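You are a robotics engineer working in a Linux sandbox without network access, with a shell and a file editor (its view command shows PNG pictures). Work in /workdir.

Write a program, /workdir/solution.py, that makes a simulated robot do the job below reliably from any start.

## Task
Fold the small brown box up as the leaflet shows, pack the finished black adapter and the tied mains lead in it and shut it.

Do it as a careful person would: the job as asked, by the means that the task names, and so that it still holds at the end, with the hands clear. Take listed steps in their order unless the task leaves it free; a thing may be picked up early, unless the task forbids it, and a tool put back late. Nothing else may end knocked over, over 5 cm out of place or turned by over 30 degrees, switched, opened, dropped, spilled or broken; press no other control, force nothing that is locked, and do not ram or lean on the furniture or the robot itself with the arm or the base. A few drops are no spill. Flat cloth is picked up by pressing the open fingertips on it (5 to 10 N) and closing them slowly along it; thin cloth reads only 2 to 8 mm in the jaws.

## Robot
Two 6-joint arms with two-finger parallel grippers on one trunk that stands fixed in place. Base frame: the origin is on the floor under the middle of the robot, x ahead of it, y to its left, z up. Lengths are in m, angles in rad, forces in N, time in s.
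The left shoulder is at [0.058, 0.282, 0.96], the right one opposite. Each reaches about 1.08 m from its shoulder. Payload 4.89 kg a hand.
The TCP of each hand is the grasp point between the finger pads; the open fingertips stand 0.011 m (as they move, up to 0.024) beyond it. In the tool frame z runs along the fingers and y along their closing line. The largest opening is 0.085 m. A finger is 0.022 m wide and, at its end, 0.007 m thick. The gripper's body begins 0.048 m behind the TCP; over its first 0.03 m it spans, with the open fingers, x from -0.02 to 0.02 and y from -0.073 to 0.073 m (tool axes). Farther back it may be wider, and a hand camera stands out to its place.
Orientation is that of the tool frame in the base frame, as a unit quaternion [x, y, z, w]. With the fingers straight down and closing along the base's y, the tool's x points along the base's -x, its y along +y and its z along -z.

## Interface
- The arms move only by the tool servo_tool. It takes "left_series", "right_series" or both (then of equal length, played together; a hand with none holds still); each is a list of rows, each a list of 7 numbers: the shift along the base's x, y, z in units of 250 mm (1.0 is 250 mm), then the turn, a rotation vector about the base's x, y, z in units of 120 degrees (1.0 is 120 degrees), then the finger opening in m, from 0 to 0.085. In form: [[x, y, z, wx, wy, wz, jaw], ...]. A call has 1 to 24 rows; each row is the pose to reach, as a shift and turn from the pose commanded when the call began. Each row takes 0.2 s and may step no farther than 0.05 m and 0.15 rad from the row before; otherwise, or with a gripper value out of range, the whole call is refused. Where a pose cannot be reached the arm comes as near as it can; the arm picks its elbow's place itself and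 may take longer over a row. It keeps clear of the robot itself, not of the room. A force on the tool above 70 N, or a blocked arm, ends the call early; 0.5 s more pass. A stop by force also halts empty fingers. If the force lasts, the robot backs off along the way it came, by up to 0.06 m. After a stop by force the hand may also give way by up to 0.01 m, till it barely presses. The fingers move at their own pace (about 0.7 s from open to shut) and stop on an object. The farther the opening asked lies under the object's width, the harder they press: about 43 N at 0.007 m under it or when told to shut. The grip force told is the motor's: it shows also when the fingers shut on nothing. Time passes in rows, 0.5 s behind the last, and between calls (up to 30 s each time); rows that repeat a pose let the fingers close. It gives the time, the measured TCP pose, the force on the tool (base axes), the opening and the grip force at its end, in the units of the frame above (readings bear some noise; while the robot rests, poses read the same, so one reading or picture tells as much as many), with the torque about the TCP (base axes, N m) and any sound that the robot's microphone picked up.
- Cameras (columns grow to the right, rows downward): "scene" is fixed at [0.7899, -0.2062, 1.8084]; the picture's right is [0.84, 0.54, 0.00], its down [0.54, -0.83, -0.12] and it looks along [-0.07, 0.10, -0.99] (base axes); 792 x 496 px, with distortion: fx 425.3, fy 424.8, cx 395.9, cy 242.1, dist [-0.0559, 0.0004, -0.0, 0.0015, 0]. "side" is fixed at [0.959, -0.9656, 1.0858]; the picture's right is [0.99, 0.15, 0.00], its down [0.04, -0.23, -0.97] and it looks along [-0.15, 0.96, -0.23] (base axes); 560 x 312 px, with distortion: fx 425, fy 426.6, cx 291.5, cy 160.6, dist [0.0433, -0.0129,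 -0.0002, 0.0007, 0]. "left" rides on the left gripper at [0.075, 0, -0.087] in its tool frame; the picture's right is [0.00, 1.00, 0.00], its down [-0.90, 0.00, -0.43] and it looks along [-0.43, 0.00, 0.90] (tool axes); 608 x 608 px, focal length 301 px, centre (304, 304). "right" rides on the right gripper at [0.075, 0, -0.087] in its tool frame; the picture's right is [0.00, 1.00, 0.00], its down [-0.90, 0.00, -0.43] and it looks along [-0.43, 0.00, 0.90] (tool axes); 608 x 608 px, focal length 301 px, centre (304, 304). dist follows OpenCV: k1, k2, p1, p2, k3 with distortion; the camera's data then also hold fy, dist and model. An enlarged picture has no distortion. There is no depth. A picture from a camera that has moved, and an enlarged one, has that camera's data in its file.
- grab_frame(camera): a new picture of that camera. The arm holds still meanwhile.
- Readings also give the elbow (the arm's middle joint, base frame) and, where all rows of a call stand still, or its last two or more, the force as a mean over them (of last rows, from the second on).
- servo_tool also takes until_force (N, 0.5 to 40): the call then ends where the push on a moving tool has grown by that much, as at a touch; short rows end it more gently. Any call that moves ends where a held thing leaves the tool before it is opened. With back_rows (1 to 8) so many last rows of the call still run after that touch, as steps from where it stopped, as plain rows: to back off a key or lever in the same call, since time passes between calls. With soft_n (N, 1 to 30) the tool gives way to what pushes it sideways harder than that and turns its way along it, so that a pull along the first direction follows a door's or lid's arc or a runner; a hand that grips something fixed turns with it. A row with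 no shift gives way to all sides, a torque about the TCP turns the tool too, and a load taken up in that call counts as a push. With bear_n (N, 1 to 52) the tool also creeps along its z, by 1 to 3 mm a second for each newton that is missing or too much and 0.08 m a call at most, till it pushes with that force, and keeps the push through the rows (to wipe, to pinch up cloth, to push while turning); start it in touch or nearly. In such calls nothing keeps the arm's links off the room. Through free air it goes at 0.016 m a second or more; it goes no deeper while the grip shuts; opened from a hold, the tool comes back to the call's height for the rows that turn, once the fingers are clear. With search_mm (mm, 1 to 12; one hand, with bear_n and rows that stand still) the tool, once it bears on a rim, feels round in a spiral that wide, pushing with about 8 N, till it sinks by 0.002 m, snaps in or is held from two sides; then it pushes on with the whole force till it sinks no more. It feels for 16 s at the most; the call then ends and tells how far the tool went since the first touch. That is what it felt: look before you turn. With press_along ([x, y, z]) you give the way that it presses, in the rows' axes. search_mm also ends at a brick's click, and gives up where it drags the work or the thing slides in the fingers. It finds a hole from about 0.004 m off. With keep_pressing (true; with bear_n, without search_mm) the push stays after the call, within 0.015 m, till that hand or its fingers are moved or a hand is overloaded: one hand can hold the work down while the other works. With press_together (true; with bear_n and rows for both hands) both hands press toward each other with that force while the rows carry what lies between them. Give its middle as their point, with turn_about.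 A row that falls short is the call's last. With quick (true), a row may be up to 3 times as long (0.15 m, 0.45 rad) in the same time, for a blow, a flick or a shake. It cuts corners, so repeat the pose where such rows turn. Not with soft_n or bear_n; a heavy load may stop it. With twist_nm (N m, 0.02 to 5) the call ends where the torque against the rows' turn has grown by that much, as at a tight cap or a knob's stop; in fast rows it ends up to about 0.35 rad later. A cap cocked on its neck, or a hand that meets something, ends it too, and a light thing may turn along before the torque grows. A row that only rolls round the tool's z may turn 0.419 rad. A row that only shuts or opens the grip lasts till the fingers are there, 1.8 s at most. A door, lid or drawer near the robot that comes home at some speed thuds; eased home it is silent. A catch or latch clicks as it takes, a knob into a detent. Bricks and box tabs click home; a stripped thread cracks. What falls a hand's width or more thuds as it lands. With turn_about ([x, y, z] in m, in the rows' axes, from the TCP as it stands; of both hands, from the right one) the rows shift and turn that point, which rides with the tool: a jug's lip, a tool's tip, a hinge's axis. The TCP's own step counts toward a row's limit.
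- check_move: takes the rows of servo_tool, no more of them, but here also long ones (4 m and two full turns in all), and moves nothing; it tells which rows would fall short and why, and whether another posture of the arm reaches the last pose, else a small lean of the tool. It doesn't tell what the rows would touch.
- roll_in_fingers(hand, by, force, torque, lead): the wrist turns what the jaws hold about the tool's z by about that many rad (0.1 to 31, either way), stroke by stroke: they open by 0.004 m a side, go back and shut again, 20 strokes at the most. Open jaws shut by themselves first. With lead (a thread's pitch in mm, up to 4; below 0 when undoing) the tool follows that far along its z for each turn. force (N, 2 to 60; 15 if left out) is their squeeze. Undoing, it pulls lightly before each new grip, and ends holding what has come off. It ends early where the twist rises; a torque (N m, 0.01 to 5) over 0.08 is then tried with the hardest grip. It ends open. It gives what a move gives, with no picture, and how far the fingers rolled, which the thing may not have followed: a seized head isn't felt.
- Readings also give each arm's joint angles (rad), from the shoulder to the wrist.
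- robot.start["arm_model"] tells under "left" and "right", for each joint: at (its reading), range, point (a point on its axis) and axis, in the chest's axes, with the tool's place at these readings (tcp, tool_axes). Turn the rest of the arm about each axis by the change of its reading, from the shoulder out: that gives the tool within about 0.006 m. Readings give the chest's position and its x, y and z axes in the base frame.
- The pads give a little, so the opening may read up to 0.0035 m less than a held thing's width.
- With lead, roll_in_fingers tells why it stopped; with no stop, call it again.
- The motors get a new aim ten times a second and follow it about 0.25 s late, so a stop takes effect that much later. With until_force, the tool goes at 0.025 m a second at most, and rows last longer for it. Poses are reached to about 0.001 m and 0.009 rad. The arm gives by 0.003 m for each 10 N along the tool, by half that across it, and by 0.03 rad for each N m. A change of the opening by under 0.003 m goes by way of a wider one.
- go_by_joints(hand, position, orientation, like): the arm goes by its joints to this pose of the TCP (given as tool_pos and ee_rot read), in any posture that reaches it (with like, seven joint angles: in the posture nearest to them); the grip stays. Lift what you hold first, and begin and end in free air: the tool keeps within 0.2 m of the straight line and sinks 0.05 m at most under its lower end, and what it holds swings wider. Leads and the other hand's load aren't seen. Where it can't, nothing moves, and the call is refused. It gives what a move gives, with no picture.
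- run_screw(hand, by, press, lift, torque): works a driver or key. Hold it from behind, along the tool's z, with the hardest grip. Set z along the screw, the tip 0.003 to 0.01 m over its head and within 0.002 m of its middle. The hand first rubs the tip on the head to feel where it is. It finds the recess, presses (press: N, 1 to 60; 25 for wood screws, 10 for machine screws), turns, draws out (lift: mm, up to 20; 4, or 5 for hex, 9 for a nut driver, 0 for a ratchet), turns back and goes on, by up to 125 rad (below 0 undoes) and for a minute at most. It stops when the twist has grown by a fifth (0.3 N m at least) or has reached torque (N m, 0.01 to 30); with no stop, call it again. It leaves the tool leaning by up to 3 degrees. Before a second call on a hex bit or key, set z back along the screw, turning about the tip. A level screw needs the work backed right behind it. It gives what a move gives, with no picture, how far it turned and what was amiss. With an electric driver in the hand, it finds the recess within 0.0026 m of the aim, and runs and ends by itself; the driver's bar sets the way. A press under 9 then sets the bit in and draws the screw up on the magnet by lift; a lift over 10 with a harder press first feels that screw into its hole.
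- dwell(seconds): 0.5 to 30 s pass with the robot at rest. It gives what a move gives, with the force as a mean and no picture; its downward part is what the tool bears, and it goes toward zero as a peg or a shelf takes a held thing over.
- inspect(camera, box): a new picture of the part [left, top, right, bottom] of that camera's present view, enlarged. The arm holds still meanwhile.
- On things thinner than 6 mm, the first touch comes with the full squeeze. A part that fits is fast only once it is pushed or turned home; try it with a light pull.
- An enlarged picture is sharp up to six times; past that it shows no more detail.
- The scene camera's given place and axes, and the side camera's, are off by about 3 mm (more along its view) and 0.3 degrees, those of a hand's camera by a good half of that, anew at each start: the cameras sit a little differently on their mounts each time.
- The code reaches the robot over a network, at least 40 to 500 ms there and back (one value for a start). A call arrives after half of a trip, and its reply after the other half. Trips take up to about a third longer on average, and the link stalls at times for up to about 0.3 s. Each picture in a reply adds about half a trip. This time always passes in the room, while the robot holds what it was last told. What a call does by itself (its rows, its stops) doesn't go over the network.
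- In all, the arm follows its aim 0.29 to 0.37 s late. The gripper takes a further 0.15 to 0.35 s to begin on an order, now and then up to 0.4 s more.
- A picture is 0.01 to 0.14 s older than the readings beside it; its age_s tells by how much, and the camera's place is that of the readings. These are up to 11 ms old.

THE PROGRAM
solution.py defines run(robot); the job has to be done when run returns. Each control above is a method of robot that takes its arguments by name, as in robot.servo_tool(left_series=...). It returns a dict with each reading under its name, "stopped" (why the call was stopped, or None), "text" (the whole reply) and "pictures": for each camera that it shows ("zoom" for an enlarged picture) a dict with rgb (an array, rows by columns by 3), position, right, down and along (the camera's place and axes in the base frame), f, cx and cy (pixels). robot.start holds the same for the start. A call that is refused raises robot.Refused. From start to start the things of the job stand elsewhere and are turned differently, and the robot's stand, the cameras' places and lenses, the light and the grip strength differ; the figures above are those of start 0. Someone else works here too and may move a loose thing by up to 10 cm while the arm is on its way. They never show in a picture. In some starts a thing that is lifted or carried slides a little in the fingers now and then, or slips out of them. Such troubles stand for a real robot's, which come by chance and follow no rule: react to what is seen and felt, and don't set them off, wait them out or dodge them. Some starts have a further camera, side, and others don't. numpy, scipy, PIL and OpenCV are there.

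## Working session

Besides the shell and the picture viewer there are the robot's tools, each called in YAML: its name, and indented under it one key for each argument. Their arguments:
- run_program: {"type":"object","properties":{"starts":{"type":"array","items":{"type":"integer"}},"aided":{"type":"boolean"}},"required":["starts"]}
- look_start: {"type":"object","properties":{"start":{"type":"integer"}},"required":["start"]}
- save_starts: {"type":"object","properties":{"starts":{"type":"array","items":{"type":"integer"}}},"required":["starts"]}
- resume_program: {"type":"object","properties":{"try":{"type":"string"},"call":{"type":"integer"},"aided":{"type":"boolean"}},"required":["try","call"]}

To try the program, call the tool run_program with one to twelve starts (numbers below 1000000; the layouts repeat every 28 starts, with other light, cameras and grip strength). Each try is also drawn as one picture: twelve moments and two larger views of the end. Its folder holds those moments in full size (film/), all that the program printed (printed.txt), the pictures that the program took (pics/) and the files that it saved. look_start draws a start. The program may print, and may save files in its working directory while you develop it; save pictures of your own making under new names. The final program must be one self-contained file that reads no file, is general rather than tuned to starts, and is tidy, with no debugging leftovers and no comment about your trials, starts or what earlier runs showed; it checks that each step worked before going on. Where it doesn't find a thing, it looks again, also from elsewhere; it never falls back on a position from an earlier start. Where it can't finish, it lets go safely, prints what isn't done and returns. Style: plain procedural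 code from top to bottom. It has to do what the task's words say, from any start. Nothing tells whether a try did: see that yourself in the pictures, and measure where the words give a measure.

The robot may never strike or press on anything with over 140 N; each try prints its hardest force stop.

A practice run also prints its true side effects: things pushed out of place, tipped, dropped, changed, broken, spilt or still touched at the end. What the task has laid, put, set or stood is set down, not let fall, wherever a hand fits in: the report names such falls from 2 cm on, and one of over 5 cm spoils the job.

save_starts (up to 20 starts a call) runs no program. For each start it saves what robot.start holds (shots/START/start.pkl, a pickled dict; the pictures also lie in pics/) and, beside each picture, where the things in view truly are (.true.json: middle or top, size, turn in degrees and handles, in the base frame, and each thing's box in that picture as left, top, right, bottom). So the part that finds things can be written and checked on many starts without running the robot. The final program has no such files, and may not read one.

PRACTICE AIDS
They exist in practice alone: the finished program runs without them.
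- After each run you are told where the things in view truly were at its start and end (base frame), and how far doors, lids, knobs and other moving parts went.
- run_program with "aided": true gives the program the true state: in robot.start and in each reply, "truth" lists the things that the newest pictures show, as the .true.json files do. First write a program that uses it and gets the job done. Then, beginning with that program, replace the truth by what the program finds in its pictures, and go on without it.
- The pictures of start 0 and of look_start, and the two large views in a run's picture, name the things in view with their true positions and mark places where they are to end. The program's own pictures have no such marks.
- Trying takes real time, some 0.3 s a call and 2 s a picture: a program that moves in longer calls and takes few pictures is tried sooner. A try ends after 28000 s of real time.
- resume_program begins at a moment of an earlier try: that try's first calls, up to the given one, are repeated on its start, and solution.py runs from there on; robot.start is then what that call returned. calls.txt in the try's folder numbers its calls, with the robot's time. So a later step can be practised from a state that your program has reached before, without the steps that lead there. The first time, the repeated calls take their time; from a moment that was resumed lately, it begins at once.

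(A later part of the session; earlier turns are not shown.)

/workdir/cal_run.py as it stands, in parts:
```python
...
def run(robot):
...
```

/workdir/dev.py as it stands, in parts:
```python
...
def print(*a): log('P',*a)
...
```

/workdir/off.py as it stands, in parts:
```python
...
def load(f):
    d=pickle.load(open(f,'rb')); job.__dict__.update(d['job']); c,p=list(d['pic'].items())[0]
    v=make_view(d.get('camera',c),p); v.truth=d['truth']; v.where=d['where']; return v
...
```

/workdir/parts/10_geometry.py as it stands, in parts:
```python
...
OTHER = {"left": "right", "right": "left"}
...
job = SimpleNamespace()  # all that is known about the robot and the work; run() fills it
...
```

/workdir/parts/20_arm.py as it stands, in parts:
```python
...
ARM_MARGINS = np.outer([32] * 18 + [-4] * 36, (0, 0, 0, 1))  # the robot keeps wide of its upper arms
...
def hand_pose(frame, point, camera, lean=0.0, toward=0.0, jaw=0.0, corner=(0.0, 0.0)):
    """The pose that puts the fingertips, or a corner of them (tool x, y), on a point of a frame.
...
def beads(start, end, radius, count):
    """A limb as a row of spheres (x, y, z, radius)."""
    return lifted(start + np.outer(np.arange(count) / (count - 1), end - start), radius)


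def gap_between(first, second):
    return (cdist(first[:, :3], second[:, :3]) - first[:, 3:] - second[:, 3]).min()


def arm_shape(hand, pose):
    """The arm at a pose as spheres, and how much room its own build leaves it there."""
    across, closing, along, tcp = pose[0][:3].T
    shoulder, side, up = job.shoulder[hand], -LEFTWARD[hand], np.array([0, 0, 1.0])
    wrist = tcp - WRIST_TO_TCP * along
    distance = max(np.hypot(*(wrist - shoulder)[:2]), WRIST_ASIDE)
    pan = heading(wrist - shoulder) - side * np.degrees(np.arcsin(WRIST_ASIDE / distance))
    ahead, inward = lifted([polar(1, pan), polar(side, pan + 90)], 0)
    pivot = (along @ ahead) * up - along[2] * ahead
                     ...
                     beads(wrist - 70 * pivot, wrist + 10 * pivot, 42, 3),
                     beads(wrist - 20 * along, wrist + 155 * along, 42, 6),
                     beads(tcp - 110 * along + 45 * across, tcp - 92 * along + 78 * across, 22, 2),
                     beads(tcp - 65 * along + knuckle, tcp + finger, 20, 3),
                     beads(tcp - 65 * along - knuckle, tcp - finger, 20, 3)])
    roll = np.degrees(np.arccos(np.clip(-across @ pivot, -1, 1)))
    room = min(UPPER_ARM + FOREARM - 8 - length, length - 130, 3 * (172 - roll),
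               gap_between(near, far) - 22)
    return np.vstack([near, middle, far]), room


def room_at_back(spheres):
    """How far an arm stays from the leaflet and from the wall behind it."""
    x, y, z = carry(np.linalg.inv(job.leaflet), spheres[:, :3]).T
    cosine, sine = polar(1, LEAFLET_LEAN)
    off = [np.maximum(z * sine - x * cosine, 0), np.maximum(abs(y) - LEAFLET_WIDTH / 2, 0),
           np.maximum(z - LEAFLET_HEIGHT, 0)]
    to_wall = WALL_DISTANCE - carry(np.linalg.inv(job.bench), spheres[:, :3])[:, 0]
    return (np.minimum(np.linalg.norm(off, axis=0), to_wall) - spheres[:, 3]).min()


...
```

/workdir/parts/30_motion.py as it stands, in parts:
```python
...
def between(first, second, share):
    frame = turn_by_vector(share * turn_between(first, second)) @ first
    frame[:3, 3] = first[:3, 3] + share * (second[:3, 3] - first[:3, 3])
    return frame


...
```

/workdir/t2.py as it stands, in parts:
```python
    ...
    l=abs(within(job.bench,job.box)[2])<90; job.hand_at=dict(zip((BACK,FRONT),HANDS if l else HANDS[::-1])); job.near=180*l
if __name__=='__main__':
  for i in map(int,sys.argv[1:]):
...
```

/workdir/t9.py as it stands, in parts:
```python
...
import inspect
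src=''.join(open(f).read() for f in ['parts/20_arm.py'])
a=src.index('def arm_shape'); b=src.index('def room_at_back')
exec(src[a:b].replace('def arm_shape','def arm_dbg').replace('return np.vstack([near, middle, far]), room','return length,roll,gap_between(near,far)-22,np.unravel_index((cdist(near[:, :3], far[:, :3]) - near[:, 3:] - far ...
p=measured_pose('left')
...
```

run_program:
  starts: [8]
  aided: true

```text
start 8: the program ran to its end; ended at 49 s after 442 calls; force stops 0; side effects: none; picture: runs/040_start8/film.png
truly, at the start (base frame, m): small brown box middle [0.439, -0.484, 0.741], turned 32.0 degrees; finished black adapter middle [0.532, -0.769, 0.764], turned -90.0 degrees; small brown box inside top [0.438, -0.483, 0.742], turned 32.0 degrees; tied mains lead middle [0.372, -0.047, 0.754], turned 168.0 degrees; small brown box right lid wing middle [0.432, -0.276, 0.741], turned to 0.0 degrees (shut 90.0, open 0.0); white adapter cover middle [0.38, -1.012, 0.749], turned 3.0 degrees; small brown box lid flap middle [0.302, -0.264, 0.741], turned to -0.0 degrees (shut 90.0, open 0.0); white adapter cover middle [0.474, -1.018, 0.749], turned -2.0 degrees; small brown box right back ear middle [0.488, -0.348, 0.741], turned to 0.0 degrees (shut 90.0, open 0.0); small brown box lid middle [0.346, -0.334, 0.741], turned to -0.0 degrees (shut 90.0, open 0.0); white adapter cover middle [0.568, -1.01, 0.749], turned 1.0 degrees; line lamp switch rocker middle [0.785, -0.25, 1.193], turned to 7.0 degrees (shut -7.0, open 7.0); small brown box back wall middle [0.391, -0.407, 0.741], turned to -0.0 degrees (shut 90.0, open 0.0); small brown box left front ear middle [0.389, -0.619, 0.741], turned to -0.0 degrees (shut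 90.0, open 0.0); white coiled lead middle [0.331, -1.176, 0.745], turned -175.0 degrees; small brown box right side middle [0.536, -0.424, 0.741], turned to -0.0 degrees (shut 90.0, open 0.0)
truly, at the end (base frame, m): small brown box middle [0.439, -0.484, 0.741], turned 32.0 degrees; finished black adapter middle [0.532, -0.769, 0.764], turned -90.0 degrees; small brown box inside top [0.438, -0.483, 0.742], turned 32.0 degrees; tied mains lead middle [0.372, -0.047, 0.754], turned 168.0 degrees; leaflet middle [0.686, -0.44, 0.883], turned -90.0 degrees; line lamp switch rocker middle [0.785, -0.25, 1.193], turned to 7.0 degrees (shut -7.0, open 7.0); door middle [0.822, 0.5, 0.999], turned to 0.0 degrees (shut 0.0, open 100.0); small brown box right front ear middle [0.582, -0.499, 0.741], turned to -0.0 degrees (shut 90.0, open 0.0); small brown box right side middle [0.536, -0.424, 0.741], turned to -0.0 degrees (shut 90.0, open 0.0); small brown box front wall middle [0.486, -0.56, 0.741], turned to -0.0 degrees (shut 90.0, open 0.0); small brown box wall top middle [0.502, -0.586, 0.741], turned to -0.0 degrees (shut 90.0, open 0.0); small brown box inner wall middle [0.518, -0.612, 0.741], turned to -0.0 degrees (shut 90.0, open 0.0); small brown box right back ear middle [0.488, -0.348, 0.741], turned to 0.0 degrees (shut 90.0, open 0.0); small brown box back wall middle [0.391, -0.407, 0.741], turned to -0.0 degrees (shut 90.0, open 0.0); small brown box left front ear middle [0.389, -0.619, 0.741], turned to -0.0 degrees (shut 90.0, open 0.0)
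truly, parts that move: small brown box right lid wing turns from 90 (shut) to 0 (open) degrees: 0 at the start, 0 to 0 on the way, 0 at the end; small brown box lid flap turns from 90 (shut) to 0 (open) degrees: -0 at the start, -0 to -0 on the way, -0 at the end; small brown box right back ear turns from 90 (shut) to 0 (open) degrees: 0 at the start, 0 to 0 on the way, 0 at the end; small brown box lid turns from 90 (shut) to 0 (open) degrees: -0 at the start, -0 to -0 on the way, -0 at the end; line lamp switch rocker turns from -7 (shut) to 7 (open) degrees: 7 at the start, 7 to 7 on the way, 7 at the end; small brown box back wall turns from 90 (shut) to 0 (open) degrees: -0 at the start, -0 to -0 on the way, -0 at the end; small brown box left front ear turns from 90 (shut) to 0 (open) degrees: -0 at the start, -0 to -0 on the way, -0 at the end; small brown box right side turns from 90 (shut) to 0 (open) degrees: -0 at the start, -0 to -0 on the way, -0 at the end
```

```bash
cd /workdir && cat > t10.py <<'P'
from off import *
import collections
D=pickle.load(open('runs/040_start8/cal.pkl','rb'))
src=open('parts/20_arm.py').read()
a=src.index('def arm_shape'); b=src.index('def room_at_back')
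exec(src[a:b].replace('def arm_shape','def arm_dbg').replace('return np.vstack([near, middle, far]), room','return room,length,roll,gap_between(near,far)-22,tuple(map(int,np.unravel_index((cdist(near[:, :3], far[:, :3]) - near[:, 3:] - far[:, 3]).argmin(),(18,22)))),forearm_end-shoulder'))
C=collections.Counter(); B=[]
for hand,sh,poses,t,par in D:
    job.shoulder=sh
    m=re.search(r"\(row (\d+): ([^;]*); short by ([\d.]+) m",t)
    if not m: C[t[:50]]+=1; continue
    k=int(m[1]); C[m[2],k==1]+=1
    if k==1 or 'body' not in m[2]: continue
    sb=min(float(m[3])*1000,9)
    p=(between(poses[k-1][0],poses[k-2][0],sb/9),poses[0][1])
    B.append((hand,p,par,sb,arm_dbg(hand,p)))
if __name__=='__main__':
    print(C)
    r=np.array([b[4][0] for b in B]); print(np.percentile(r,[0,5,25,50,75,95,100]))
    G=collections.defaultdict(list)
    for b in B: G[b[4][4]].append(b)
    for k,g in sorted(G.items()): print(k,len(g),'room',np.percentile([b[4][0] for b in g],[0,50,100]),'gap',np.percentile([b[4][3] for b in g],[0,50,100]),'len',np.percentile([b[4][1] for b in g],[0,50,100]))
    print(collections.Counter(round(b[3]) for b in B))
P
python3 t10.py
```

```text
Counter({("the arm would meet the robot's body", False): 386, ("the arm would meet the robot's body", True): 30, 'every row is in reach': 12, ("the arm can't take that pose from this posture", False): 5, ('joint 6 at its end (1 is at the shoulder)', True): 4, ('joint 6 at its end (1 is at the shoulder)', False): 2, ('joint 4 at its end (1 is at the shoulder)', False): 1})
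[-19.2  -4.7  11.   15.3  21.   39.2  76.1]
(0, 0) 3 room [39.9 42.1 45.7] gap [39.9 42.1 45.7] len [212.9 217.5 225. ]
(0, 15) 2 room [33.8 44.8 55.7] gap [33.8 44.8 55.7] len [177.3 206.5 235.8]
(0, 18) 2 room [22.8 29.  35.1] gap [22.8 29.  35.1] len [168.2 180.4 192.5]
(0, 21) 1 room [26.9 26.9 26.9] gap [26.9 26.9 26.9] len [164.6 164.6 164.6]
(1, 0) 15 room [24.3 28.  76.1] gap [24.3 28.  76.1] len [165.4 176.9 235.3]
(1, 15) 2 room [13.2 21.2 29.1] gap [13.2 21.2 29.1] len [154.3 187.4 220.6]
(1, 18) 2 room [-13.3  -7.3  -1.3] gap [-13.3  -7.3  -1.3] len [186.2 189.1 192. ]
(1, 19) 1 room [63.5 63.5 63.5] gap [63.5 63.5 63.5] len [204.2 204.2 204.2]
(1, 21) 1 room [-3.7 -3.7 -3.7] gap [-3.7 -3.7 -3.7] len [168.6 168.6 168.6]
(2, 0) 58 room [11.8 17.1 56.7] gap [11.8 17.3 59.3] len [143.6 149.8 186.7]
(2, 18) 1 room [-1.3 -1.3 -1.3] gap [-1.3 -1.3 -1.3] len [192. 192. 192.]
(2, 21) 1 room [-7.9 -7.9 -7.9] gap [-7.9 -7.9 -7.9] len [209.8 209.8 209.8]
(3, 0) 191 room [-3.1 14.4 70. ] gap [ 7.2 14.5 83.5] len [144.1 151.4 218.5]
(3, 15) 5 room [-14.7  -8.7   2.5] gap [-14.7  -8.7   2.5] len [151.2 161.1 193.2]
(3, 16) 2 room [10.8 13.9 17. ] gap [10.8 13.9 17. ] len [185.7 194.8 203.9]
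(3, 17) 1 room [17.4 17.4 17.4] gap [17.4 17.4 17.4] len [233.5 233.5 233.5]
(3, 19) 1 room [20.3 20.3 20.3] gap [20.3 20.3 20.3] len [213.4 213.4 213.4]
(4, 16) 1 room [11.6 11.6 11.6] gap [11.6 11.6 11.6] len [162. 162. 162.]
(5, 15) 5 room [-19.2 -11.    4.8] gap [-19.2 -11.    4.8] len [158.1 191.3 228.7]
(5, 19) 1 room [7.9 7.9 7.9] gap [7.9 7.9 7.9] len [215.2 215.2 215.2]
(6, 15) 7 room [-3.9  1.  51.8] gap [-3.9  1.  51.8] len [159.9 223.7 275.7]
(6, 16) 3 room [ 6.9 14.4 22.3] gap [ 6.9 14.4 22.3] len [188.4 203.7 221.1]
(6, 17) 1 room [25.5 25.5 25.5] gap [25.5 25.5 25.5] len [249.8 249.8 249.8]
(6, 18) 1 room [-1.2 -1.2 -1.2] gap [-1.2 -1.2 -1.2] len [358.5 358.5 358.5]
(6, 19) 2 room [18.6 19.8 21. ] gap [18.6 19.8 21. ] len [168.2 172.4 176.7]
(6, 20) 2 room [ 1.3 29.2 57.2] gap [ 1.3 29.2 57.2] len [214.  250.6 287.2]
(7, 13) 4 room [13.6 14.  15.4] gap [14.  14.8 18.2] len [157.1 173.4 174.9]
(7, 15) 13 room [-14.4  -4.2  11.3] gap [-14.4  -4.2  11.3] len [153.3 181.4 244.4]
(7, 16) 7 room [-1.5  7.7 21.6] gap [-1.5  7.7 21.6] len [161.2 202.7 253.6]
(7, 17) 4 room [-10.9  13.8  63.7] gap [-10.9  13.8  63.7] len [232.3 264.1 303.4]
(7, 18) 5 room [-9.4  9.8 26.2] gap [-9.4  9.8 26.2] len [259.8 316.1 353. ]
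(7, 19) 12 room [-4.9 12.2 34.3] gap [-4.9 12.2 34.3] len [163.9 201.  289.6]
(7, 20) 2 room [15.6 19.6 23.6] gap [15.6 19.6 23.6] len [249.1 254.9 260.7]
(7, 21) 4 room [-16.5   0.5  52.7] gap [-16.5   0.5  52.7] len [256.2 277.3 319.3]
(10, 20) 1 room [22.6 22.6 22.6] gap [22.6 22.6 22.6] len [347.3 347.3 347.3]
(10, 21) 1 room [1.9 1.9 1.9] gap [1.9 1.9 1.9] len [371.6 371.6 371.6]
(11, 8) 8 room [12.8 13.5 20.9] gap [12.8 13.5 20.9] len [148.1 176.  210.6]
(12, 8) 13 room [22.1 29.6 69.3] gap [22.1 29.6 69.3] len [184.8 196.6 262.1]
Counter({9: 138, 4: 55, 7: 51, 5: 44, 8: 38, 6: 37, 3: 23})
```

```bash
cd /workdir && cat > t11.py <<'P'
from t10 import *
oth={'left':hand_pose(np.eye(4),(520,380,1100),180,jaw=85),'right':hand_pose(np.eye(4),(600,-500,1100),180,jaw=85)}
for hand,p,par,sb,d in sorted(B,key=lambda b:-b[4][0]):
    if d[0]<24: break
    S=arm_shape(hand,p)[0]
    g=gap_between(S+ARM_MARGINS,arm_shape(OTHER[hand],oth[OTHER[hand]])[0]+ARM_MARGINS)
    far=S[32:]; k=(far[:,0]-far[:,3]).argmin()
    print(hand[0],'room %.0f len %.0f roll %.0f'%d[:3],d[4],'oth %.0f'%g,'sb%.0f'%sb,'minx',k,far[k].round(),' '.join('%s%.0f'%(a[0],b) for a,b in par.items()))
P
python3 t11.py; cat t2.py
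```

```text
r room 76 len 235 roll 24 (1, 0) oth 393 sb8 minx 0 [ 198. -571.  843.   42.] a2 l60 t214 c124 z745 j30
r room 70 len 219 roll 149 (3, 0) oth 337 sb9 minx 18 [ 173. -199.  808.   20.] a63 l45 t323 c323 z800 j85
r room 69 len 262 roll 85 (12, 8) oth 305 sb9 minx 4 [ 198. -186.  846.   42.] a40 l60 t199 c289 z800 j30
l room 66 len 196 roll 33 (3, 0) oth 260 sb9 minx 4 [101. 186. 973.  42.] a-57 l20 t180 c103 z760 j85
l room 65 len 199 roll 23 (3, 0) oth 298 sb6 minx 4 [ 134.  201. 1025.   42.] a-61 l0 t211 c121 z760 j30
r room 64 len 303 roll 91 (7, 17) oth 170 sb6 minx 0 [  70. -470. 1259.   42.] a-9 l17 t207 c207 z1004 j0
r room 64 len 204 roll 138 (1, 19) oth 250 sb3 minx 4 [ 101. -182.  997.   42.] a24 l60 t108 c108 z800 j0
l room 57 len 287 roll 80 (6, 20) oth 189 sb9 minx 0 [  35.  406. 1246.   42.] a20 l20 t247 c157 z1030 j30
l room 57 len 187 roll 96 (2, 0) oth 297 sb5 minx 4 [193. 234. 945.  42.] a-66 l40 t67 c67 z745 j85
r room 57 len 187 roll 67 (3, 0) oth 289 sb8 minx 4 [ 157. -213.  981.   42.] a64 l20 t277 c277 z745 j30
l room 56 len 236 roll 86 (0, 15) oth 470 sb8 minx 0 [117. 649. 973.  42.] a6 l60 t81 c171 z760 j85
l room 55 len 260 roll 7 (12, 8) oth 343 sb9 minx 4 [216. 223. 812.  42.] a-41 l60 t147 c147 z765 j30
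r room 53 len 256 roll 45 (7, 21) oth 160 sb9 minx 0 [  61. -447. 1215.   42.] a-11 l20 t169 c79 z1001 j85
l room 52 len 276 roll 6 (6, 15) oth 191 sb9 minx 0 [  44.  420. 1236.   42.] a24 l20 t250 c233 z1019 j0
r room 46 len 176 roll 83 (2, 0) oth 280 sb6 minx 4 [ 177. -233.  946.   42.] a66 l40 t285 c285 z760 j85
r room 46 len 217 roll 132 (0, 0) oth 347 sb8 minx 4 [ 215. -266.  827.   42.] a50 l60 t247 c337 z759 j30
r room 44 len 180 roll 135 (3, 0) oth 347 sb9 minx 0 [ 217. -468. 1036.   42.] a-22 l46 t43 c43 z800 j0
r room 43 len 173 roll 125 (3, 0) oth 342 sb6 minx 4 [ 164. -230.  989.   42.] a12 l45 t86 c86 z760 j30
l room 42 len 225 roll 137 (0, 0) oth 355 sb4 minx 0 [229. 441. 813.  42.] a-41 l60 t118 c28 z745 j85
r room 40 len 213 roll 49 (0, 0) oth 346 sb3 minx 4 [ 215. -274.  827.   42.] a-6 l60 t125 c215 z760 j30
l room 37 len 170 roll 117 (3, 0) oth 344 sb4 minx 4 [ 173.  242. 1010.   42.] a-62 l20 t46 c46 z745 j30
r room 36 len 167 roll 85 (3, 0) oth 277 sb9 minx 4 [ 149. -227.  986.   42.] a67 l30 t279 c293 z771 j0
r room 35 len 193 roll 37 (1, 0) oth 346 sb5 minx 4 [ 211. -272.  857.   42.] a-3 l60 t129 c129 z800 j85
l room 35 len 168 roll 134 (0, 18) oth 355 sb8 minx 0 [222. 446. 999.  42.] a11 l44 t310 c309 z760 j30
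l room 35 len 189 roll 45 (1, 0) oth 334 sb9 minx 4 [219. 282. 865.  42.] a-46 l60 t115 c115 z800 j85
r room 35 len 186 roll 75 (1, 0) oth 353 sb5 minx 0 [ 208. -488.  870.   42.] a31 l60 t242 c242 z760 j0
r room 34 len 242 roll 92 (7, 19) oth 345 sb6 minx 21 [ 146. -277.  823.   20.] a63 l60 t348 c438 z798 j30
r room 34 len 177 roll 42 (0, 15) oth 269 sb7 minx 4 [  90. -200.  951.   42.] a20 l60 t110 c200 z760 j0
r room 34 len 188 roll 45 (1, 0) oth 346 sb6 minx 4 [ 208. -270.  865.   42.] a46 l51 t243 c243 z760 j85
l room 32 len 195 roll 76 (12, 8) oth 366 sb9 minx 0 [205. 498. 855.  42.] a-2 l45 t184 c274 z745 j85
l room 32 len 163 roll 81 (2, 0) oth 278 sb7 minx 4 [ 79. 212. 928.  42.] a-36 l45 t219 c219 z760 j85
l room 32 len 241 roll 11 (12, 8) oth 358 sb5 minx 0 [224. 476. 793.  42.] a8 l60 t216 c216 z745 j30
r room 32 len 197 roll 34 (12, 8) oth 344 sb9 minx 4 [ 225. -286.  853.   42.] a-6 l60 t128 c195 z800 j85
l room 31 len 191 roll 34 (12, 8) oth 358 sb7 minx 4 [212. 274. 861.  42.] a3 l60 t229 c229 z800 j0
l room 30 len 177 roll 23 (1, 0) oth 355 sb9 minx 0 [215. 451. 880.  42.] a-2 l40 t215 c215 z745 j85
l room 30 len 177 roll 91 (1, 0) oth 358 sb7 minx 4 [206. 273. 879.  42.] a-14 l40 t202 c272 z745 j85
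r room 30 len 190 roll 79 (12, 8) oth 344 sb9 minx 0 [ 222. -447.  863.   42.] a19 l45 t190 c100 z745 j30
l room 30 len 185 roll 14 (12, 8) oth 357 sb9 minx 0 [215. 469. 870.  42.] a3 l45 t213 c213 z760 j85
r room 29 len 221 roll 43 (1, 15) oth 464 sb9 minx 0 [ 114. -633.  980.   42.] a1 l60 t287 c151 z760 j0
r room 28 len 169 roll 23 (1, 0) oth 348 sb5 minx 0 [ 205. -471.  890.   42.] a-7 l41 t136 c136 z760 j85
r room 28 len 211 roll 97 (12, 8) oth 379 sb9 minx 0 [ 195. -540.  850.   42.] a-8 l60 t172 c253 z800 j0
l room 27 len 177 roll 1 (1, 0) oth 391 sb7 minx 0 [170. 530. 875.  42.] a21 l40 t218 c218 z745 j85
r room 27 len 165 roll 129 (0, 21) oth 350 sb3 minx 4 [ 194. -257.  984.   42.] a4 l45 t71 c71 z760 j85
l room 27 len 170 roll 79 (1, 0) oth 375 sb8 minx 0 [185. 509. 886.  42.] a7 l40 t196 c286 z745 j0
l room 26 len 182 roll 37 (1, 0) oth 386 sb9 minx 0 [175. 524. 863.  42.] a-5 l60 t161 c161 z800 j30
l room 26 len 231 roll 98 (12, 8) oth 358 sb5 minx 0 [223. 480. 807.  42.] a-8 l60 t181 c91 z760 j30
l room 26 len 168 roll 75 (1, 0) oth 314 sb7 minx 4 [201. 274. 889.  42.] a-54 l54 t95 c95 z760 j85
l room 26 len 166 roll 54 (2, 0) oth 258 sb9 minx 4 [ 86. 219. 894.  42.] a-35 l45 t202 c202 z747 j0
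r room 26 len 314 roll 142 (7, 18) oth 223 sb6 minx 0 [ 104. -490. 1263.   42.] a12 l20 t272 c272 z986 j0
r room 26 len 186 roll 14 (12, 8) oth 279 sb4 minx 4 [ 118. -218.  868.   42.] a43 l47 t194 c194 z760 j30
r room 26 len 167 roll 57 (1, 0) oth 344 sb9 minx 0 [ 210. -444.  889.   42.] a39 l45 t241 c241 z749 j85
r room 26 len 250 roll 92 (6, 17) oth 348 sb9 minx 18 [ 157. -320.  843.   20.] a50 l60 t350 c260 z818 j30
l room 25 len 155 roll 64 (2, 0) oth 303 sb9 minx 4 [149. 236. 948.  42.] a-60 l30 t101 c89 z760 j85
l room 25 len 169 roll 2 (1, 0) oth 364 sb7 minx 4 [178. 256. 884.  42.] a-30 l40 t170 c170 z745 j30
l room 24 len 154 roll 26 (3, 0) oth 308 sb4 minx 4 [192. 264. 960.  42.] a-52 l40 t102 c192 z794 j85
r room 24 len 165 roll 87 (1, 0) oth 387 sb4 minx 0 [ 164. -528.  890.   42.] a-21 l40 t143 c53 z760 j85
from off import *
B=pickle.load(open('v/bench.pkl','rb'))
def prep(i):
    job.__dict__.update(B[i]); job.packed=set(); job.load=None; job.angles={}
    l=abs(within(job.bench,job.box)[2])<90; job.hand_at=dict(zip((BACK,FRONT),HANDS if l else HANDS[::-1])); job.near=180*l
if __name__=='__main__':
  for i in map(int,sys.argv[1:]):
    prep(i); t=time.time(); steps=list_steps(); r=[max(map(room_of,s.ways(job.box))) for s in steps[:2]]
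    if r[1]>r[0]: steps[:2]=steps[1::-1]
    f=lambda b:'(%d %d %d)'%within(job.bench,b)
    o=[str(i),'%d/%d'%tuple(r),f(job.box@shift(y=52))]
    def take_to(name,places):
        w=choose(ways_to_carry(name,places)); job.things[name]=w.put[0]@np.linalg.inv(w.grip[0])@job.things[name]; o.append(name[0].upper()+f(job.things[name]))
    def slide_box(path): choose(ways_to_slide(path)); job.box=path[-1]; o.append('BOX'+f(job.box@shift(y=52)))
    import off; off.take_to=take_to; off.slide_box=slide_box; off.survey=lambda *a:0
    try:
      while steps:
        make_room(steps); w,r=first_with_room(steps[0].ways(job.box),room_of,25); o.append('%s%d'%(w.hand[0],min(r,25)) if r<12 else w.hand[0])
        job.angles.update({p:e[0] for p,e in steps.pop(0).folds.items()})
    except Setback as e: o.append('FAIL '+str(e))
    print(*o,'%.0fs'%(time.time()-t),flush=True)
```

```bash
cd /workdir && cat > t12.py <<'P'
from t10 import *
S=[(h,arm_shape(h,p)[0],d[1],sb) for h,p,par,sb,d in B]
def room(h,s,L,q):
    near,far=s[:18],s[32:].copy(); sh=job.shoulder[h]
    far[14:16,3]-=q[1]; far[16:,3]-=q[2]
    beam=beads(np.array([q[3],sh[1],q[4]]),np.array([q[3],0,q[4]]),q[5],8)
    trunk=beads(np.array([0,0,700.]),np.array([0,0,1300.]),q[6],8)
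    return min(gap_between(np.vstack([near,beam,trunk]),far)-q[0],L-q[7])
f=lambda q:np.array([room(h,s,L,q) for h,s,L,sb in S])
for q0 in ([37,20,3,60,760,100,150,140],[37,20,3,0,760,150,150,140]):
    r=least_squares(f,q0,loss='soft_l1',f_scale=3); print(r.x,np.percentile(f(r.x),[0,2,5,25,50,75,90,95,98,100]))
e=f(r.x)
for i in np.argsort(-e)[:14]: print(round(e[i]),B[i][0],B[i][3],B[i][4][4],' '.join('%s%.0f'%(a[0],b) for a,b in B[i][2].items()))
P
python3 t12.py
```

```text
[  38.2   21.7    9.2 -145.3  418.9  448.7  -46.3  140. ] [-32.6 -16.6  -9.8  -4.4  -0.2   5.6  11.   15.4  19.3  57.3]
[  38.2   21.7    9.2 -121.2  451.6  408.7   72.9  140. ] [-33.1 -16.6  -9.8  -4.4  -0.1   5.6  11.   15.4  19.1  57.3]
57 left 9 (6, 15) a24 l20 t250 c233 z1019 j0
57 right 6.0 (7, 17) a-9 l17 t207 c207 z1004 j0
50 left 9.0 (6, 20) a20 l20 t247 c157 z1030 j30
46 right 9 (7, 21) a-11 l20 t169 c79 z1001 j85
38 right 8.0 (1, 0) a2 l60 t214 c124 z745 j30
28 right 9.0 (3, 0) a-22 l46 t43 c43 z800 j0
20 right 9 (3, 0) a67 l30 t279 c293 z771 j0
19 right 6.0 (7, 18) a12 l20 t272 c272 z986 j0
19 right 5.0 (1, 0) a-3 l60 t129 c129 z800 j85
19 right 9.0 (12, 8) a40 l60 t199 c289 z800 j30
19 left 9.0 (1, 0) a-46 l60 t115 c115 z800 j85
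18 right 5.0 (1, 0) a31 l60 t242 c242 z760 j0
17 right 6.0 (1, 0) a46 l51 t243 c243 z760 j85
17 left 7.0 (7, 18) a-20 l16 t139 c229 z1052 j30
```

```bash
cd /workdir && cat > t12.py <<'P'
from t10 import *
S=[(h,arm_shape(h,p)[0],d[1],sb) for h,p,par,sb,d in B]
up=np.array([0,0,1.])
def room(h,s,L,q):
    near,far=s[:18],s[32:].copy(); sh=job.shoulder[h]
    far[14:,3]-=q[1]
    mid=sh*(1,0,1)
    beam=beads(sh-q[2]*up,mid-q[2]*up,q[3],8)
    trunk=beads(mid-200*up,mid+60*up,q[4],4)
    return gap_between(np.vstack([near,beam,trunk]),far)-q[0]
f=lambda q:np.array([room(h,s,L,q) for h,s,L,sb in S])
for q0 in ([37,10,200,100,100],):
    r=least_squares(f,q0,loss='soft_l1',f_scale=3); print(r.x,np.percentile(f(r.x),[0,2,5,25,50,75,90,95,98,100]))
e=f(r.x)
for i in np.argsort(-e)[:14]: print(round(e[i]),B[i][0],B[i][3],B[i][4][4],' '.join('%s%.0f'%(a[0],b) for a,b in B[i][2].items()))
k=[i for i,b in enumerate(B) if b[4][4][1]==0 and b[4][4][0]in(2,3)]
for lo in range(-80,100,20):
    j=[i for i in k if lo<=B[i][4][5][2]<lo+20]
    if j: print(lo,len(j),np.percentile(e[j],[10,50,90]),np.percentile([B[i][4][1] for i in j],[10,50,90]))
P
python3 t12.py
```

```text
[ 38.3  15.6 311.6 148.8  32.2] [-32.2 -16.1 -10.3  -4.5  -0.2   5.9  11.9  16.2  23.   63. ]
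63 right 6.0 (7, 17) a-9 l17 t207 c207 z1004 j0
56 left 9.0 (6, 20) a20 l20 t247 c157 z1030 j30
53 right 8.0 (1, 0) a2 l60 t214 c124 z745 j30
52 right 9 (7, 21) a-11 l20 t169 c79 z1001 j85
51 left 9 (6, 15) a24 l20 t250 c233 z1019 j0
28 right 9.0 (3, 0) a-22 l46 t43 c43 z800 j0
26 right 6.0 (7, 18) a12 l20 t272 c272 z986 j0
23 left 7.0 (7, 18) a-20 l16 t139 c229 z1052 j30
23 left 8.0 (7, 20) a-1 l20 t111 c111 z922 j30
22 left 5.0 (10, 20) a-69 l45 t64 c64 z1053 j0
22 right 9 (6, 16) a17 l0 t155 c245 z907 j30
20 right 9 (3, 0) a67 l30 t279 c293 z771 j0
20 right 9.0 (3, 19) a-5 l45 t83 c83 z924 j0
20 right 4.0 (7, 19) a28 l40 t312 c402 z799 j30
-80 8 [-1.1  4.3  6.3] [156.1 162.5 164.8]
-60 15 [-4.  -2.2  1.1] [147.9 149.9 154.9]
-40 23 [-2.3 -0.1  3. ] [146.9 148.2 151.8]
-20 21 [ 0.   6.  10.4] [147.  152.4 155.1]
0 26 [2.4 6.5 9.5] [147.8 151.7 153.8]
20 31 [-0.   2.8  6.2] [148.1 150.  153.7]
40 33 [-5.1 -3.2  3.1] [145.7 147.7 154.1]
60 33 [-5.5 -2.6  4.3] [147.9 150.8 160.2]
80 25 [-6.2 -4.8 -2. ] [149.6 151.4 153.3]
```

```bash
cd /workdir && awk '/ 253 /{f=1} f' runs/038_start22/log.txt | cut -c1-190 | grep -v "pic left $\|pic right $" | head -60
```

```text
S  0.95 [-0.3 -0. 0.3]
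D 718 pack the adapter
   . 254 724 pick_up>travel  l [-85.3 405.8 119.4] F[-0.1 -0.2 -0.6] j85.0 r [ 50.8 -157.7 330. ] F[ 0.7 -0.1 -0.1] j85.0  
C lead True [ 1. -1. -1.]
   . 256 726 take_to>pick_up  l [-84.4 408.1 60.2] F[ 0.1 -0.2 0.4] j47.2  
   . 257 729 pick_up>lower_until_touch  l [-84.5 406.9 9.9] F[ 0.1 -0.8 0.1] j47.2  
   . 258 732 take_to>pick_up  l [-84.4 406.9 7.9] F[ 0.4 -0.1 0.3] j27.9  
   ! 259 735 set_down>travel  l [-23.2 158.5 180.1] F[-0.9 1.7 1.4] j0.0 FL=74 heard: thud | stopped in row 16 (left hand): the held thing left the tool; the commanded pose is now the measur
P Trouble as I tried to pack the lead: stopped in row 16 (left hand): the held thing left the tool; the commanded pose is now the measured one
   . 260 737 f>let_go  l [-23.1 170.3 248.2] F[0.4 0.4 0. ] j0.0  
   . 261 742 look_from>travel  l [ 7. 282. 327.9] F[-0.7 -0.1 0.6] j84.9 r [ 50.8 -158. 329.2] F[-0.1 0.6 0.4] j85.0  
S  0.94 [-0.1 -0. 0.1]
   . 264 750 pick_up>travel  l [-86.1 254.6 161.2] F[ 0. -0.9 -0.2] j84.9 r [ 38.7 -155.9 330.4] F[0.5 0.3 1. ] j85.0  
C lead True [ 1. -2. -1.]
   . 266 753 take_to>pick_up  l [-86.2 254.5 59.6] F[-0.3 0.6 -0.3] j46.7 BW=20 FL=90 
   . 267 756 pick_up>lower_until_touch  l [-85.3 255.1 9.4] F[-0.6 1.4 0.9] j46.7 BW=4 FL=107 
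   . 268 758 take_to>pick_up  l [-85.2 255.3 7.2] F[ 0.7 -0.4 0.4] j27.6 LID=-1 FL=96 
   . 269 762 set_down>travel  l [ 7.6 39.3 119.4] F[-0.7 0.2 -0.1] j27.6 BW=11 
   . 270 766 set_down>lower_until_touch TOUCH l [ 7.5 38.9 58.8] F[ 0.1 0. -0.6] j27.6 LB=86 RB=86 BW=9 
   . 271 770 set_down>travel  l [-86.4 254.5 179. ] F[-0.3 0.6 -1.3] j27.6 FL=74 
   . 272 775 set_down>lower_until_touch  l [-84.4 254.7 85.8] F[-0. -0.6 -0.8] j27.6  
   . 273 780 set_down>lower_until_touch TOUCH l [-85.4 254.2 11.1] F[ 0.4 -0.3 0.1] j27.6 BW=4 
   . 274 782 set_down>set_jaw  l [-85.5 254.2 11. ] F[-0.2 -0.5 0.1] j28.4 BW=5 
   . 275 783 take_to>set_down  l [-84.3 255.4 86.3] F[0.5 0.6 0. ] j28.4  
P Trouble as I tried to pack the lead: the lead met something on its way down
   . 276 785 let_go>set_jaw  l [-84.2 255.3 87.5] F[-0.7 -0.6 -0.8] j40.5  
   . 277 787 f>let_go  l [-84.6 256.5 157. ] F[-0.6 0.7 0.4] j40.5  
   . 278 793 look_from>travel  l [ 29.2 286.4 328. ] F[ 0.5 -0.8 0.6] j85.0 r [ 39.2 -154.9 330. ] F[ 0.1 -0.6 0.5] j85.0  
S  0.89 [ 0.1 -0.1 -0. ] BW=5(19)
   . 281 801 pick_up>travel  l [-92.1 268.3 126.7] F[ 0.3 -0.3 0.7] j85.0 r [ 32.6 -142.9 329.9] F[ 0.2 0.4 -0.3] j85.0  
C lead True [ 0. -2. -0.]
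   . 283 804 take_to>pick_up  l [-90.3 266. 59.9] F[0.3 0. 0.2] j47.1  
   . 284 807 pick_up>lower_until_touch  l [-90.2 264.9 10.6] F[-1.1 0.5 1.7] j47.1 BW=2 LID=-3 FL=38 
   . 285 814 take_to>pick_up  l [-90. 262.3 13. ] F[-0.7 -6.5 11.4] j31.8 FL=48 
   . 286 817 set_down>travel  l [ 7.7 40.2 105.4] F[ 0. 0. -0.5] j28.6 BW=12 LID=-0 
   . 287 821 set_down>lower_until_touch TOUCH l [ 7.4 38.4 52. ] F[ 0.3 -0.1 -1.2] j28.6  
   . 288 824 set_down>travel  l [-92.4 264.2 146.2] F[ 0.5 0.3 -1.6] j28.6 FL=59 
   . 289 829 set_down>lower_until_touch  l [-90. 266.1 51.2] F[-0.3 -0.5 -0.4] j28.2 BW=1 LID=-2 FL=45 
   . 290 832 set_down>lower_until_touch TOUCH l [-90.4 266.1 23.7] F[-0.1 0.6 -1.2] j28.2 LID=-1 LW=95 FL=11 
   . 291 833 set_down>set_jaw  l [-89.4 265. 23.8] F[-0.6 -0.6 -0.5] j29.3 LW=93 FL=13 
   . 292 835 take_to>set_down  l [-90.5 265.6 98.3] F[-0.1 0.1 -0.6] j29.3  
P Trouble as I tried to pack the lead: the lead met something on its way down
   . 293 837 let_go>set_jaw  l [-90.5 265.4 99.9] F[-0. 0.1 -0.9] j41.2  
   . 294 839 f>let_go  l [-89.5 265.9 170.1] F[-0.7 -0.3 -0.6] j41.2  
   . 295 844 look_from>travel  l [ 24.1 298.8 330.3] F[ 0.5 0.3 -0.1] j85.0 r [ 32.6 -142.8 329.9] F[ 0.6 -0.2 0.5] j85.0  
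S  0.84 [ 0.1 -0.2 -0. ] BW=1(13) FL=13(71) RW=92(101)
   . 298 852 pick_up>travel  l [-93.3 247.9 119.8] F[ 0.2 -0.9 -0.8] j85.0 r [ 51.2 -152.3 330. ] F[-0.4 0.3 -0.1] j85.0  
C lead True [-3. -1.  2.]
   . 300 855 take_to>pick_up  l [-92.7 245.5 61.4] F[0.5 0.3 0.2] j47.1  
   . 301 857 pick_up>lower_until_touch TOUCH l [-93.4 246.7 37.4] F[-1. -0.3 0. ] j47.1 LW=95 
P Trouble as I tried to pack the lead: the fingers met something on their way down to the lead
   . 302 859 let_go>set_jaw  l [-93.5 246.2 39.4] F[ 0. 0. -0.6] j59.2 FL=14 
   . 303 861 f>let_go  l [-93. 245.7 109.8] F[-0.2 -0.5 -0.2] j59.2 LW=93 
   . 304 866 look_from>travel  l [ 18.8 288.9 328.8] F[-0.5 -0.2 0.7] j85.0 r [ 51.3 -152.3 330. ] F[-0.1 -0.8 -0.6] j85.0  
S  0.90 [-0.3 0.1 0. ] FL=14(71)
P Stopped: could not pack the lead. Not done: pack the lead, shut the lid.
```

```bash
cd /workdir && awk '/pack the adapter/{f=1} f' runs/038_start27/log.txt | cut -c1-190 | head -50; cat mont.py | head -30
```

```text
D 740 pack the adapter
   . 253 745 pick_up>travel  l [-139.1 391.1 120.1] F[ 0.1 -0.1 -0.4] j85.0 r [ 8.9 -64.9 328.4] F[ 0.1 -0.5 -0.9] j85.0  
   . 254 f>look_closely pic left 
C lead True [-1.  2. -0.]
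   . 255 748 take_to>pick_up  l [-141.6 392.1 59. ] F[-0.2 0.2 -0.4] j47.3  
   . 256 751 pick_up>lower_until_touch  l [-143.2 392.4 9.4] F[-0.8 -0.6 -0.9] j47.3  
   . 257 754 take_to>pick_up  l [-143.2 392.4 6.8] F[-0.2 -0.1 -0.2] j0.0  
P Trouble as I tried to pack the lead: the fingers did not close on the lead
   . 258 756 f>let_go  l [-144.6 393.4 75.6] F[-1. -0.5 -0.1] j0.0  
   . 259 759 look_from>travel  l [ 7. 338.1 332.9] F[ 0.3 -0.7 -0.2] j84.7 r [ 10.5 -66.3 328.7] F[ 0.1 -0.2 -0.8] j85.0  
   . 260 survey>look_from pic left 
   . 261 survey>look_from pic right 
S  0.93 [-0.6 0.3 0.2] WT=87(97)
   . 262 766 pick_up>travel  l [ 4.5 337.7 327.3] F[ 0.1 -0.1 0.7] j84.7 r [-74. -0.3 119.6] F[ 0.5 0.9 -0.7] j85.0  
   . 263 f>look_closely pic right 
C lead True [ 271. -130.  145.]
   . 264 768 take_to>pick_up  r [-75.2 0.3 94.8] F[-0.1 -0.4 0.2] j47.0  
   . 265 772 pick_up>lower_until_touch TOUCH r [-73.9 0.6 38.5] F[-0.4 1.4 1.3] j47.0  
   . 266 774 take_to>pick_up  r [-75. -1.3 38.9] F[-1. 0.2 -1. ] j2.4 BW=26 
P Trouble as I tried to pack the lead: the fingers did not close on the lead
   . 267 776 let_go>set_jaw  r [-75. -1.3 38.8] F[0.1 0.9 0.1] j14.1  
   . 268 778 f>let_go  r [-74.5 -1.9 107.4] F[-0.7 0.9 0.2] j14.1  
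   . 269 782 look_from>travel  l [ 6.4 338.1 330. ] F[-0.3 -0.2 0.7] j84.7 r [ 7.8 -67.2 331.3] F[0.3 0.5 0. ] j85.0  
   . 270 survey>look_from pic left 
   . 271 survey>look_from pic right 
S  0.98 [-0.4 -0. -0.1] WT=87(97)
   . 272 788 pick_up>travel  l [ 21.8 330.3 329.6] F[ 0.2 0.1 -0.1] j84.7 r [-79.4 -2.4 114.8] F[-0.3 -0.5 0.1] j85.0  
   . 273 f>look_closely pic right 
C lead False [ 271. -130.  145.]
P Trouble as I tried to pack the lead: the lead is no longer where it was
   . 274 790 let_go>set_jaw  r [-79.5 -2.5 114.8] F[ 0.1 0. -0.5] j85.0  
   . 275 792 f>let_go  r [-80.5 -1.4 186.8] F[ 0.3 -0.1 0.5] j85.0  
   . 276 796 look_from>travel  l [ 21.6 330.2 328.9] F[ 0.3 0. -0.6] j84.7 r [ -8.3 -73.1 333.1] F[-0.6 -0.5 -1.1] j85.0  
   . 277 survey>look_from pic left 
   . 278 survey>look_from pic right 
S  0.98 [-0.7 0. -0. ] WT=87(98)
   . 279 802 pick_up>travel  l [ 21.3 329.6 330.5] F[ 0.2 -1.1 -0.7] j84.7 r [-85.1 -2. 119. ] F[ 0.3 0.2 -0.5] j85.0  
   . 280 f>look_closely pic right 
C lead False [ 271. -130.  145.]
P Trouble as I tried to pack the lead: the lead is no longer where it was
   . 281 804 let_go>set_jaw  r [-85.2 -2.1 119. ] F[-0.1 0.7 -0.7] j85.0  
   . 282 806 f>let_go  r [-83.4 0.5 189.8] F[-0. 0.4 -0.1] j85.0  
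   . 283 809 look_from>travel  l [ 22.8 330.7 330.5] F[-0.6 0.2 0.5] j84.7 r [ -2.7 -74.8 329.4] F[ 0.3 -0.3 -0.1] j85.0  
   . 284 survey>look_from pic left 
   . 285 survey>look_from pic right 
S  0.96 [-1.1 -0.7 -0.1] WT=87(98)
P Stopped: could not pack the lead. Not done: pack the lead, shut the lid.
import sys,glob,cv2,numpy as np
# usage: mont.py pattern cols width [first:last] [run]
pat,cols,w=sys.argv[1],int(sys.argv[2]),int(sys.argv[3])
d=sorted(glob.glob('runs/'+(sys.argv[5] if len(sys.argv)>5 else '')+'*'),key=lambda s:int(s[5:].split('_')[0]))[-1]
fs=[f for f in sorted(glob.glob(d+'/'+pat)) if '/pics/000_' not in f]
if len(sys.argv)>4: fs=eval('fs['+sys.argv[4]+']') if ':' in sys.argv[4] else [fs[int(i)] for i in sys.argv[4].split(',')]
ims=[]
for f in fs:
    im=cv2.imread(f)
    if 'zoom' in f and im.shape[1]>im.shape[0]: c=(im.shape[1]-int(im.shape[0]*1.25))//2; im=im[:,c:-c]
    im=cv2.resize(im,(w,im.shape[0]*w//im.shape[1]),interpolation=cv2.INTER_AREA)
    im=(255*(im/255)**0.8).astype('u1')
    cv2.putText(im,f.split('/')[-1][:-4],(3,15),0,0.5,(0,255,255),1); ims.append(im)
rows=[]
for i in range(0,len(ims),cols):
    r=ims[i:i+cols]; h=max(x.shape[0] for x in r); o=np.zeros((h,w*cols,3),'u1')
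    for k,x in enumerate(r): o[:x.shape[0],k*w:k*w+w]=x
    rows.append(o)
cv2.imwrite('v/m.png',np.vstack(rows)); print(d,len(ims))
```

```bash
cd /workdir && cat > pm.py <<'P'
import sys,pickle,cv2,numpy as np
# pm.py run n1 n2 ... -> v/m.png
ims=[]
for a in sys.argv[1:]:
    if not a.isdigit(): run=a; continue
    d=pickle.load(open('runs/%s/p%03d.pkl'%(run,int(a)),'rb')); im=list(d['pic'].values())[0]['rgb'][:,:,::-1]
    im=cv2.resize(im[:460],(456,345),interpolation=cv2.INTER_AREA); im=(255*(im/255)**0.7).astype('u1')
    cv2.putText(im,run[4:]+' '+a,(3,15),0,0.5,(0,255,255),1); ims.append(im)
c=3
while len(ims)%c and len(ims)>c: ims.append(ims[0]*0)
cv2.imwrite('v/m.png',np.vstack([np.hstack(ims[i:i+c]) for i in range(0,len(ims),c)]))
P
python3 pm.py 038_start22 255 265 282 038_start27 254 260 263; python3 - <<'P'
import pickle
for n in (255,265,282): print(pickle.load(open('/workdir/runs/038_start22/p%d.pkl'%n,'rb'))['truth']['tied mains lead'])
print(pickle.load(open('/workdir/runs/038_start22/p255.pkl','rb'))['truth']['finished black adapter'])
P
grep -n "slide_adapter" runs/038_start22/log.txt runs/038_start21/log.txt | cut -c1-160
```

```text
{'name': 'tied mains lead', 'centre': [0.381, 0.196, 0.754], 'size': [0.122, 0.028, 0.028], 'yaw': 143.0, 'tilt': 0, 'foot_top_z': [0.74, 0.768]}
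{'name': 'tied mains lead', 'centre': [0.449, 0.048, 0.754], 'size': [0.122, 0.028, 0.028], 'yaw': 66.0, 'tilt': 0, 'foot_top_z': [0.74, 0.768]}
{'name': 'tied mains lead', 'centre': [0.451, 0.047, 0.754], 'size': [0.122, 0.028, 0.028], 'yaw': 65.0, 'tilt': 0, 'foot_top_z': [0.74, 0.768]}
{'name': 'finished black adapter', 'centre': [0.686, -0.099, 0.765], 'size': [0.058, 0.127, 0.047], 'yaw': -58.0, 'tilt': 0, 'foot_top_z': [0.742, 0.789]}
runs/038_start22/log.txt:278:   . 242 694 slide_adapter_forward>travel  l [ 6.8 280.8 329.8] F[ 0. -0.1 -1.4] j85.0 r [ 8.3 48.6 121.9] F[1.2 0.1 0.1] j0.0  
runs/038_start22/log.txt:279:   . 243 700 slide_adapter_forward>lower_until_touch  r [10.4 47.9 28.1] F[-0.1 0.8 0.2] j0.0  
runs/038_start22/log.txt:280:   . 244 701 slide_adapter_forward>lower_until_touch  r [10.5 47.9 24.1] F[-0.1 -0.9 0.5] j0.0  
runs/038_start22/log.txt:281:   . 245 703 pack>slide_adapter_forward  r [ 9.9 22. 24.3] F[-0.3 1.3 0.4] j0.0  
runs/038_start22/log.txt:282:   . 246 704 pack>slide_adapter_forward  r [10.2 27. 93.9] F[-0.1 0.4 0.1] j0.0  
runs/038_start21/log.txt:312:   . 268 732 slide_adapter_forward>travel  l [ 10. 281.2 330.5] F[ 0.3 -0.3 -0.7] j85.0 r [ 13.5 50.3 120.7] F[0.1 0.3 0.2] j0.0  
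runs/038_start21/log.txt:313:   . 269 738 slide_adapter_forward>lower_until_touch  r [11. 45.3 28.3] F[-0.2 0.5 0.4] j0.0  
runs/038_start21/log.txt:314:   . 270 739 slide_adapter_forward>lower_until_touch  r [10.2 45.8 23.8] F[-0.6 -0.3 -0.3] j0.0  
runs/038_start21/log.txt:315:   . 271 741 pack>slide_adapter_forward  r [10.8 19.3 24.4] F[-0.6 0.7 0.9] j0.0  
runs/038_start21/log.txt:316:   . 272 742 pack>slide_adapter_forward  r [ 9.5 25.4 93.3] F[-0.4 0.7 -1.2] j0.0  
```

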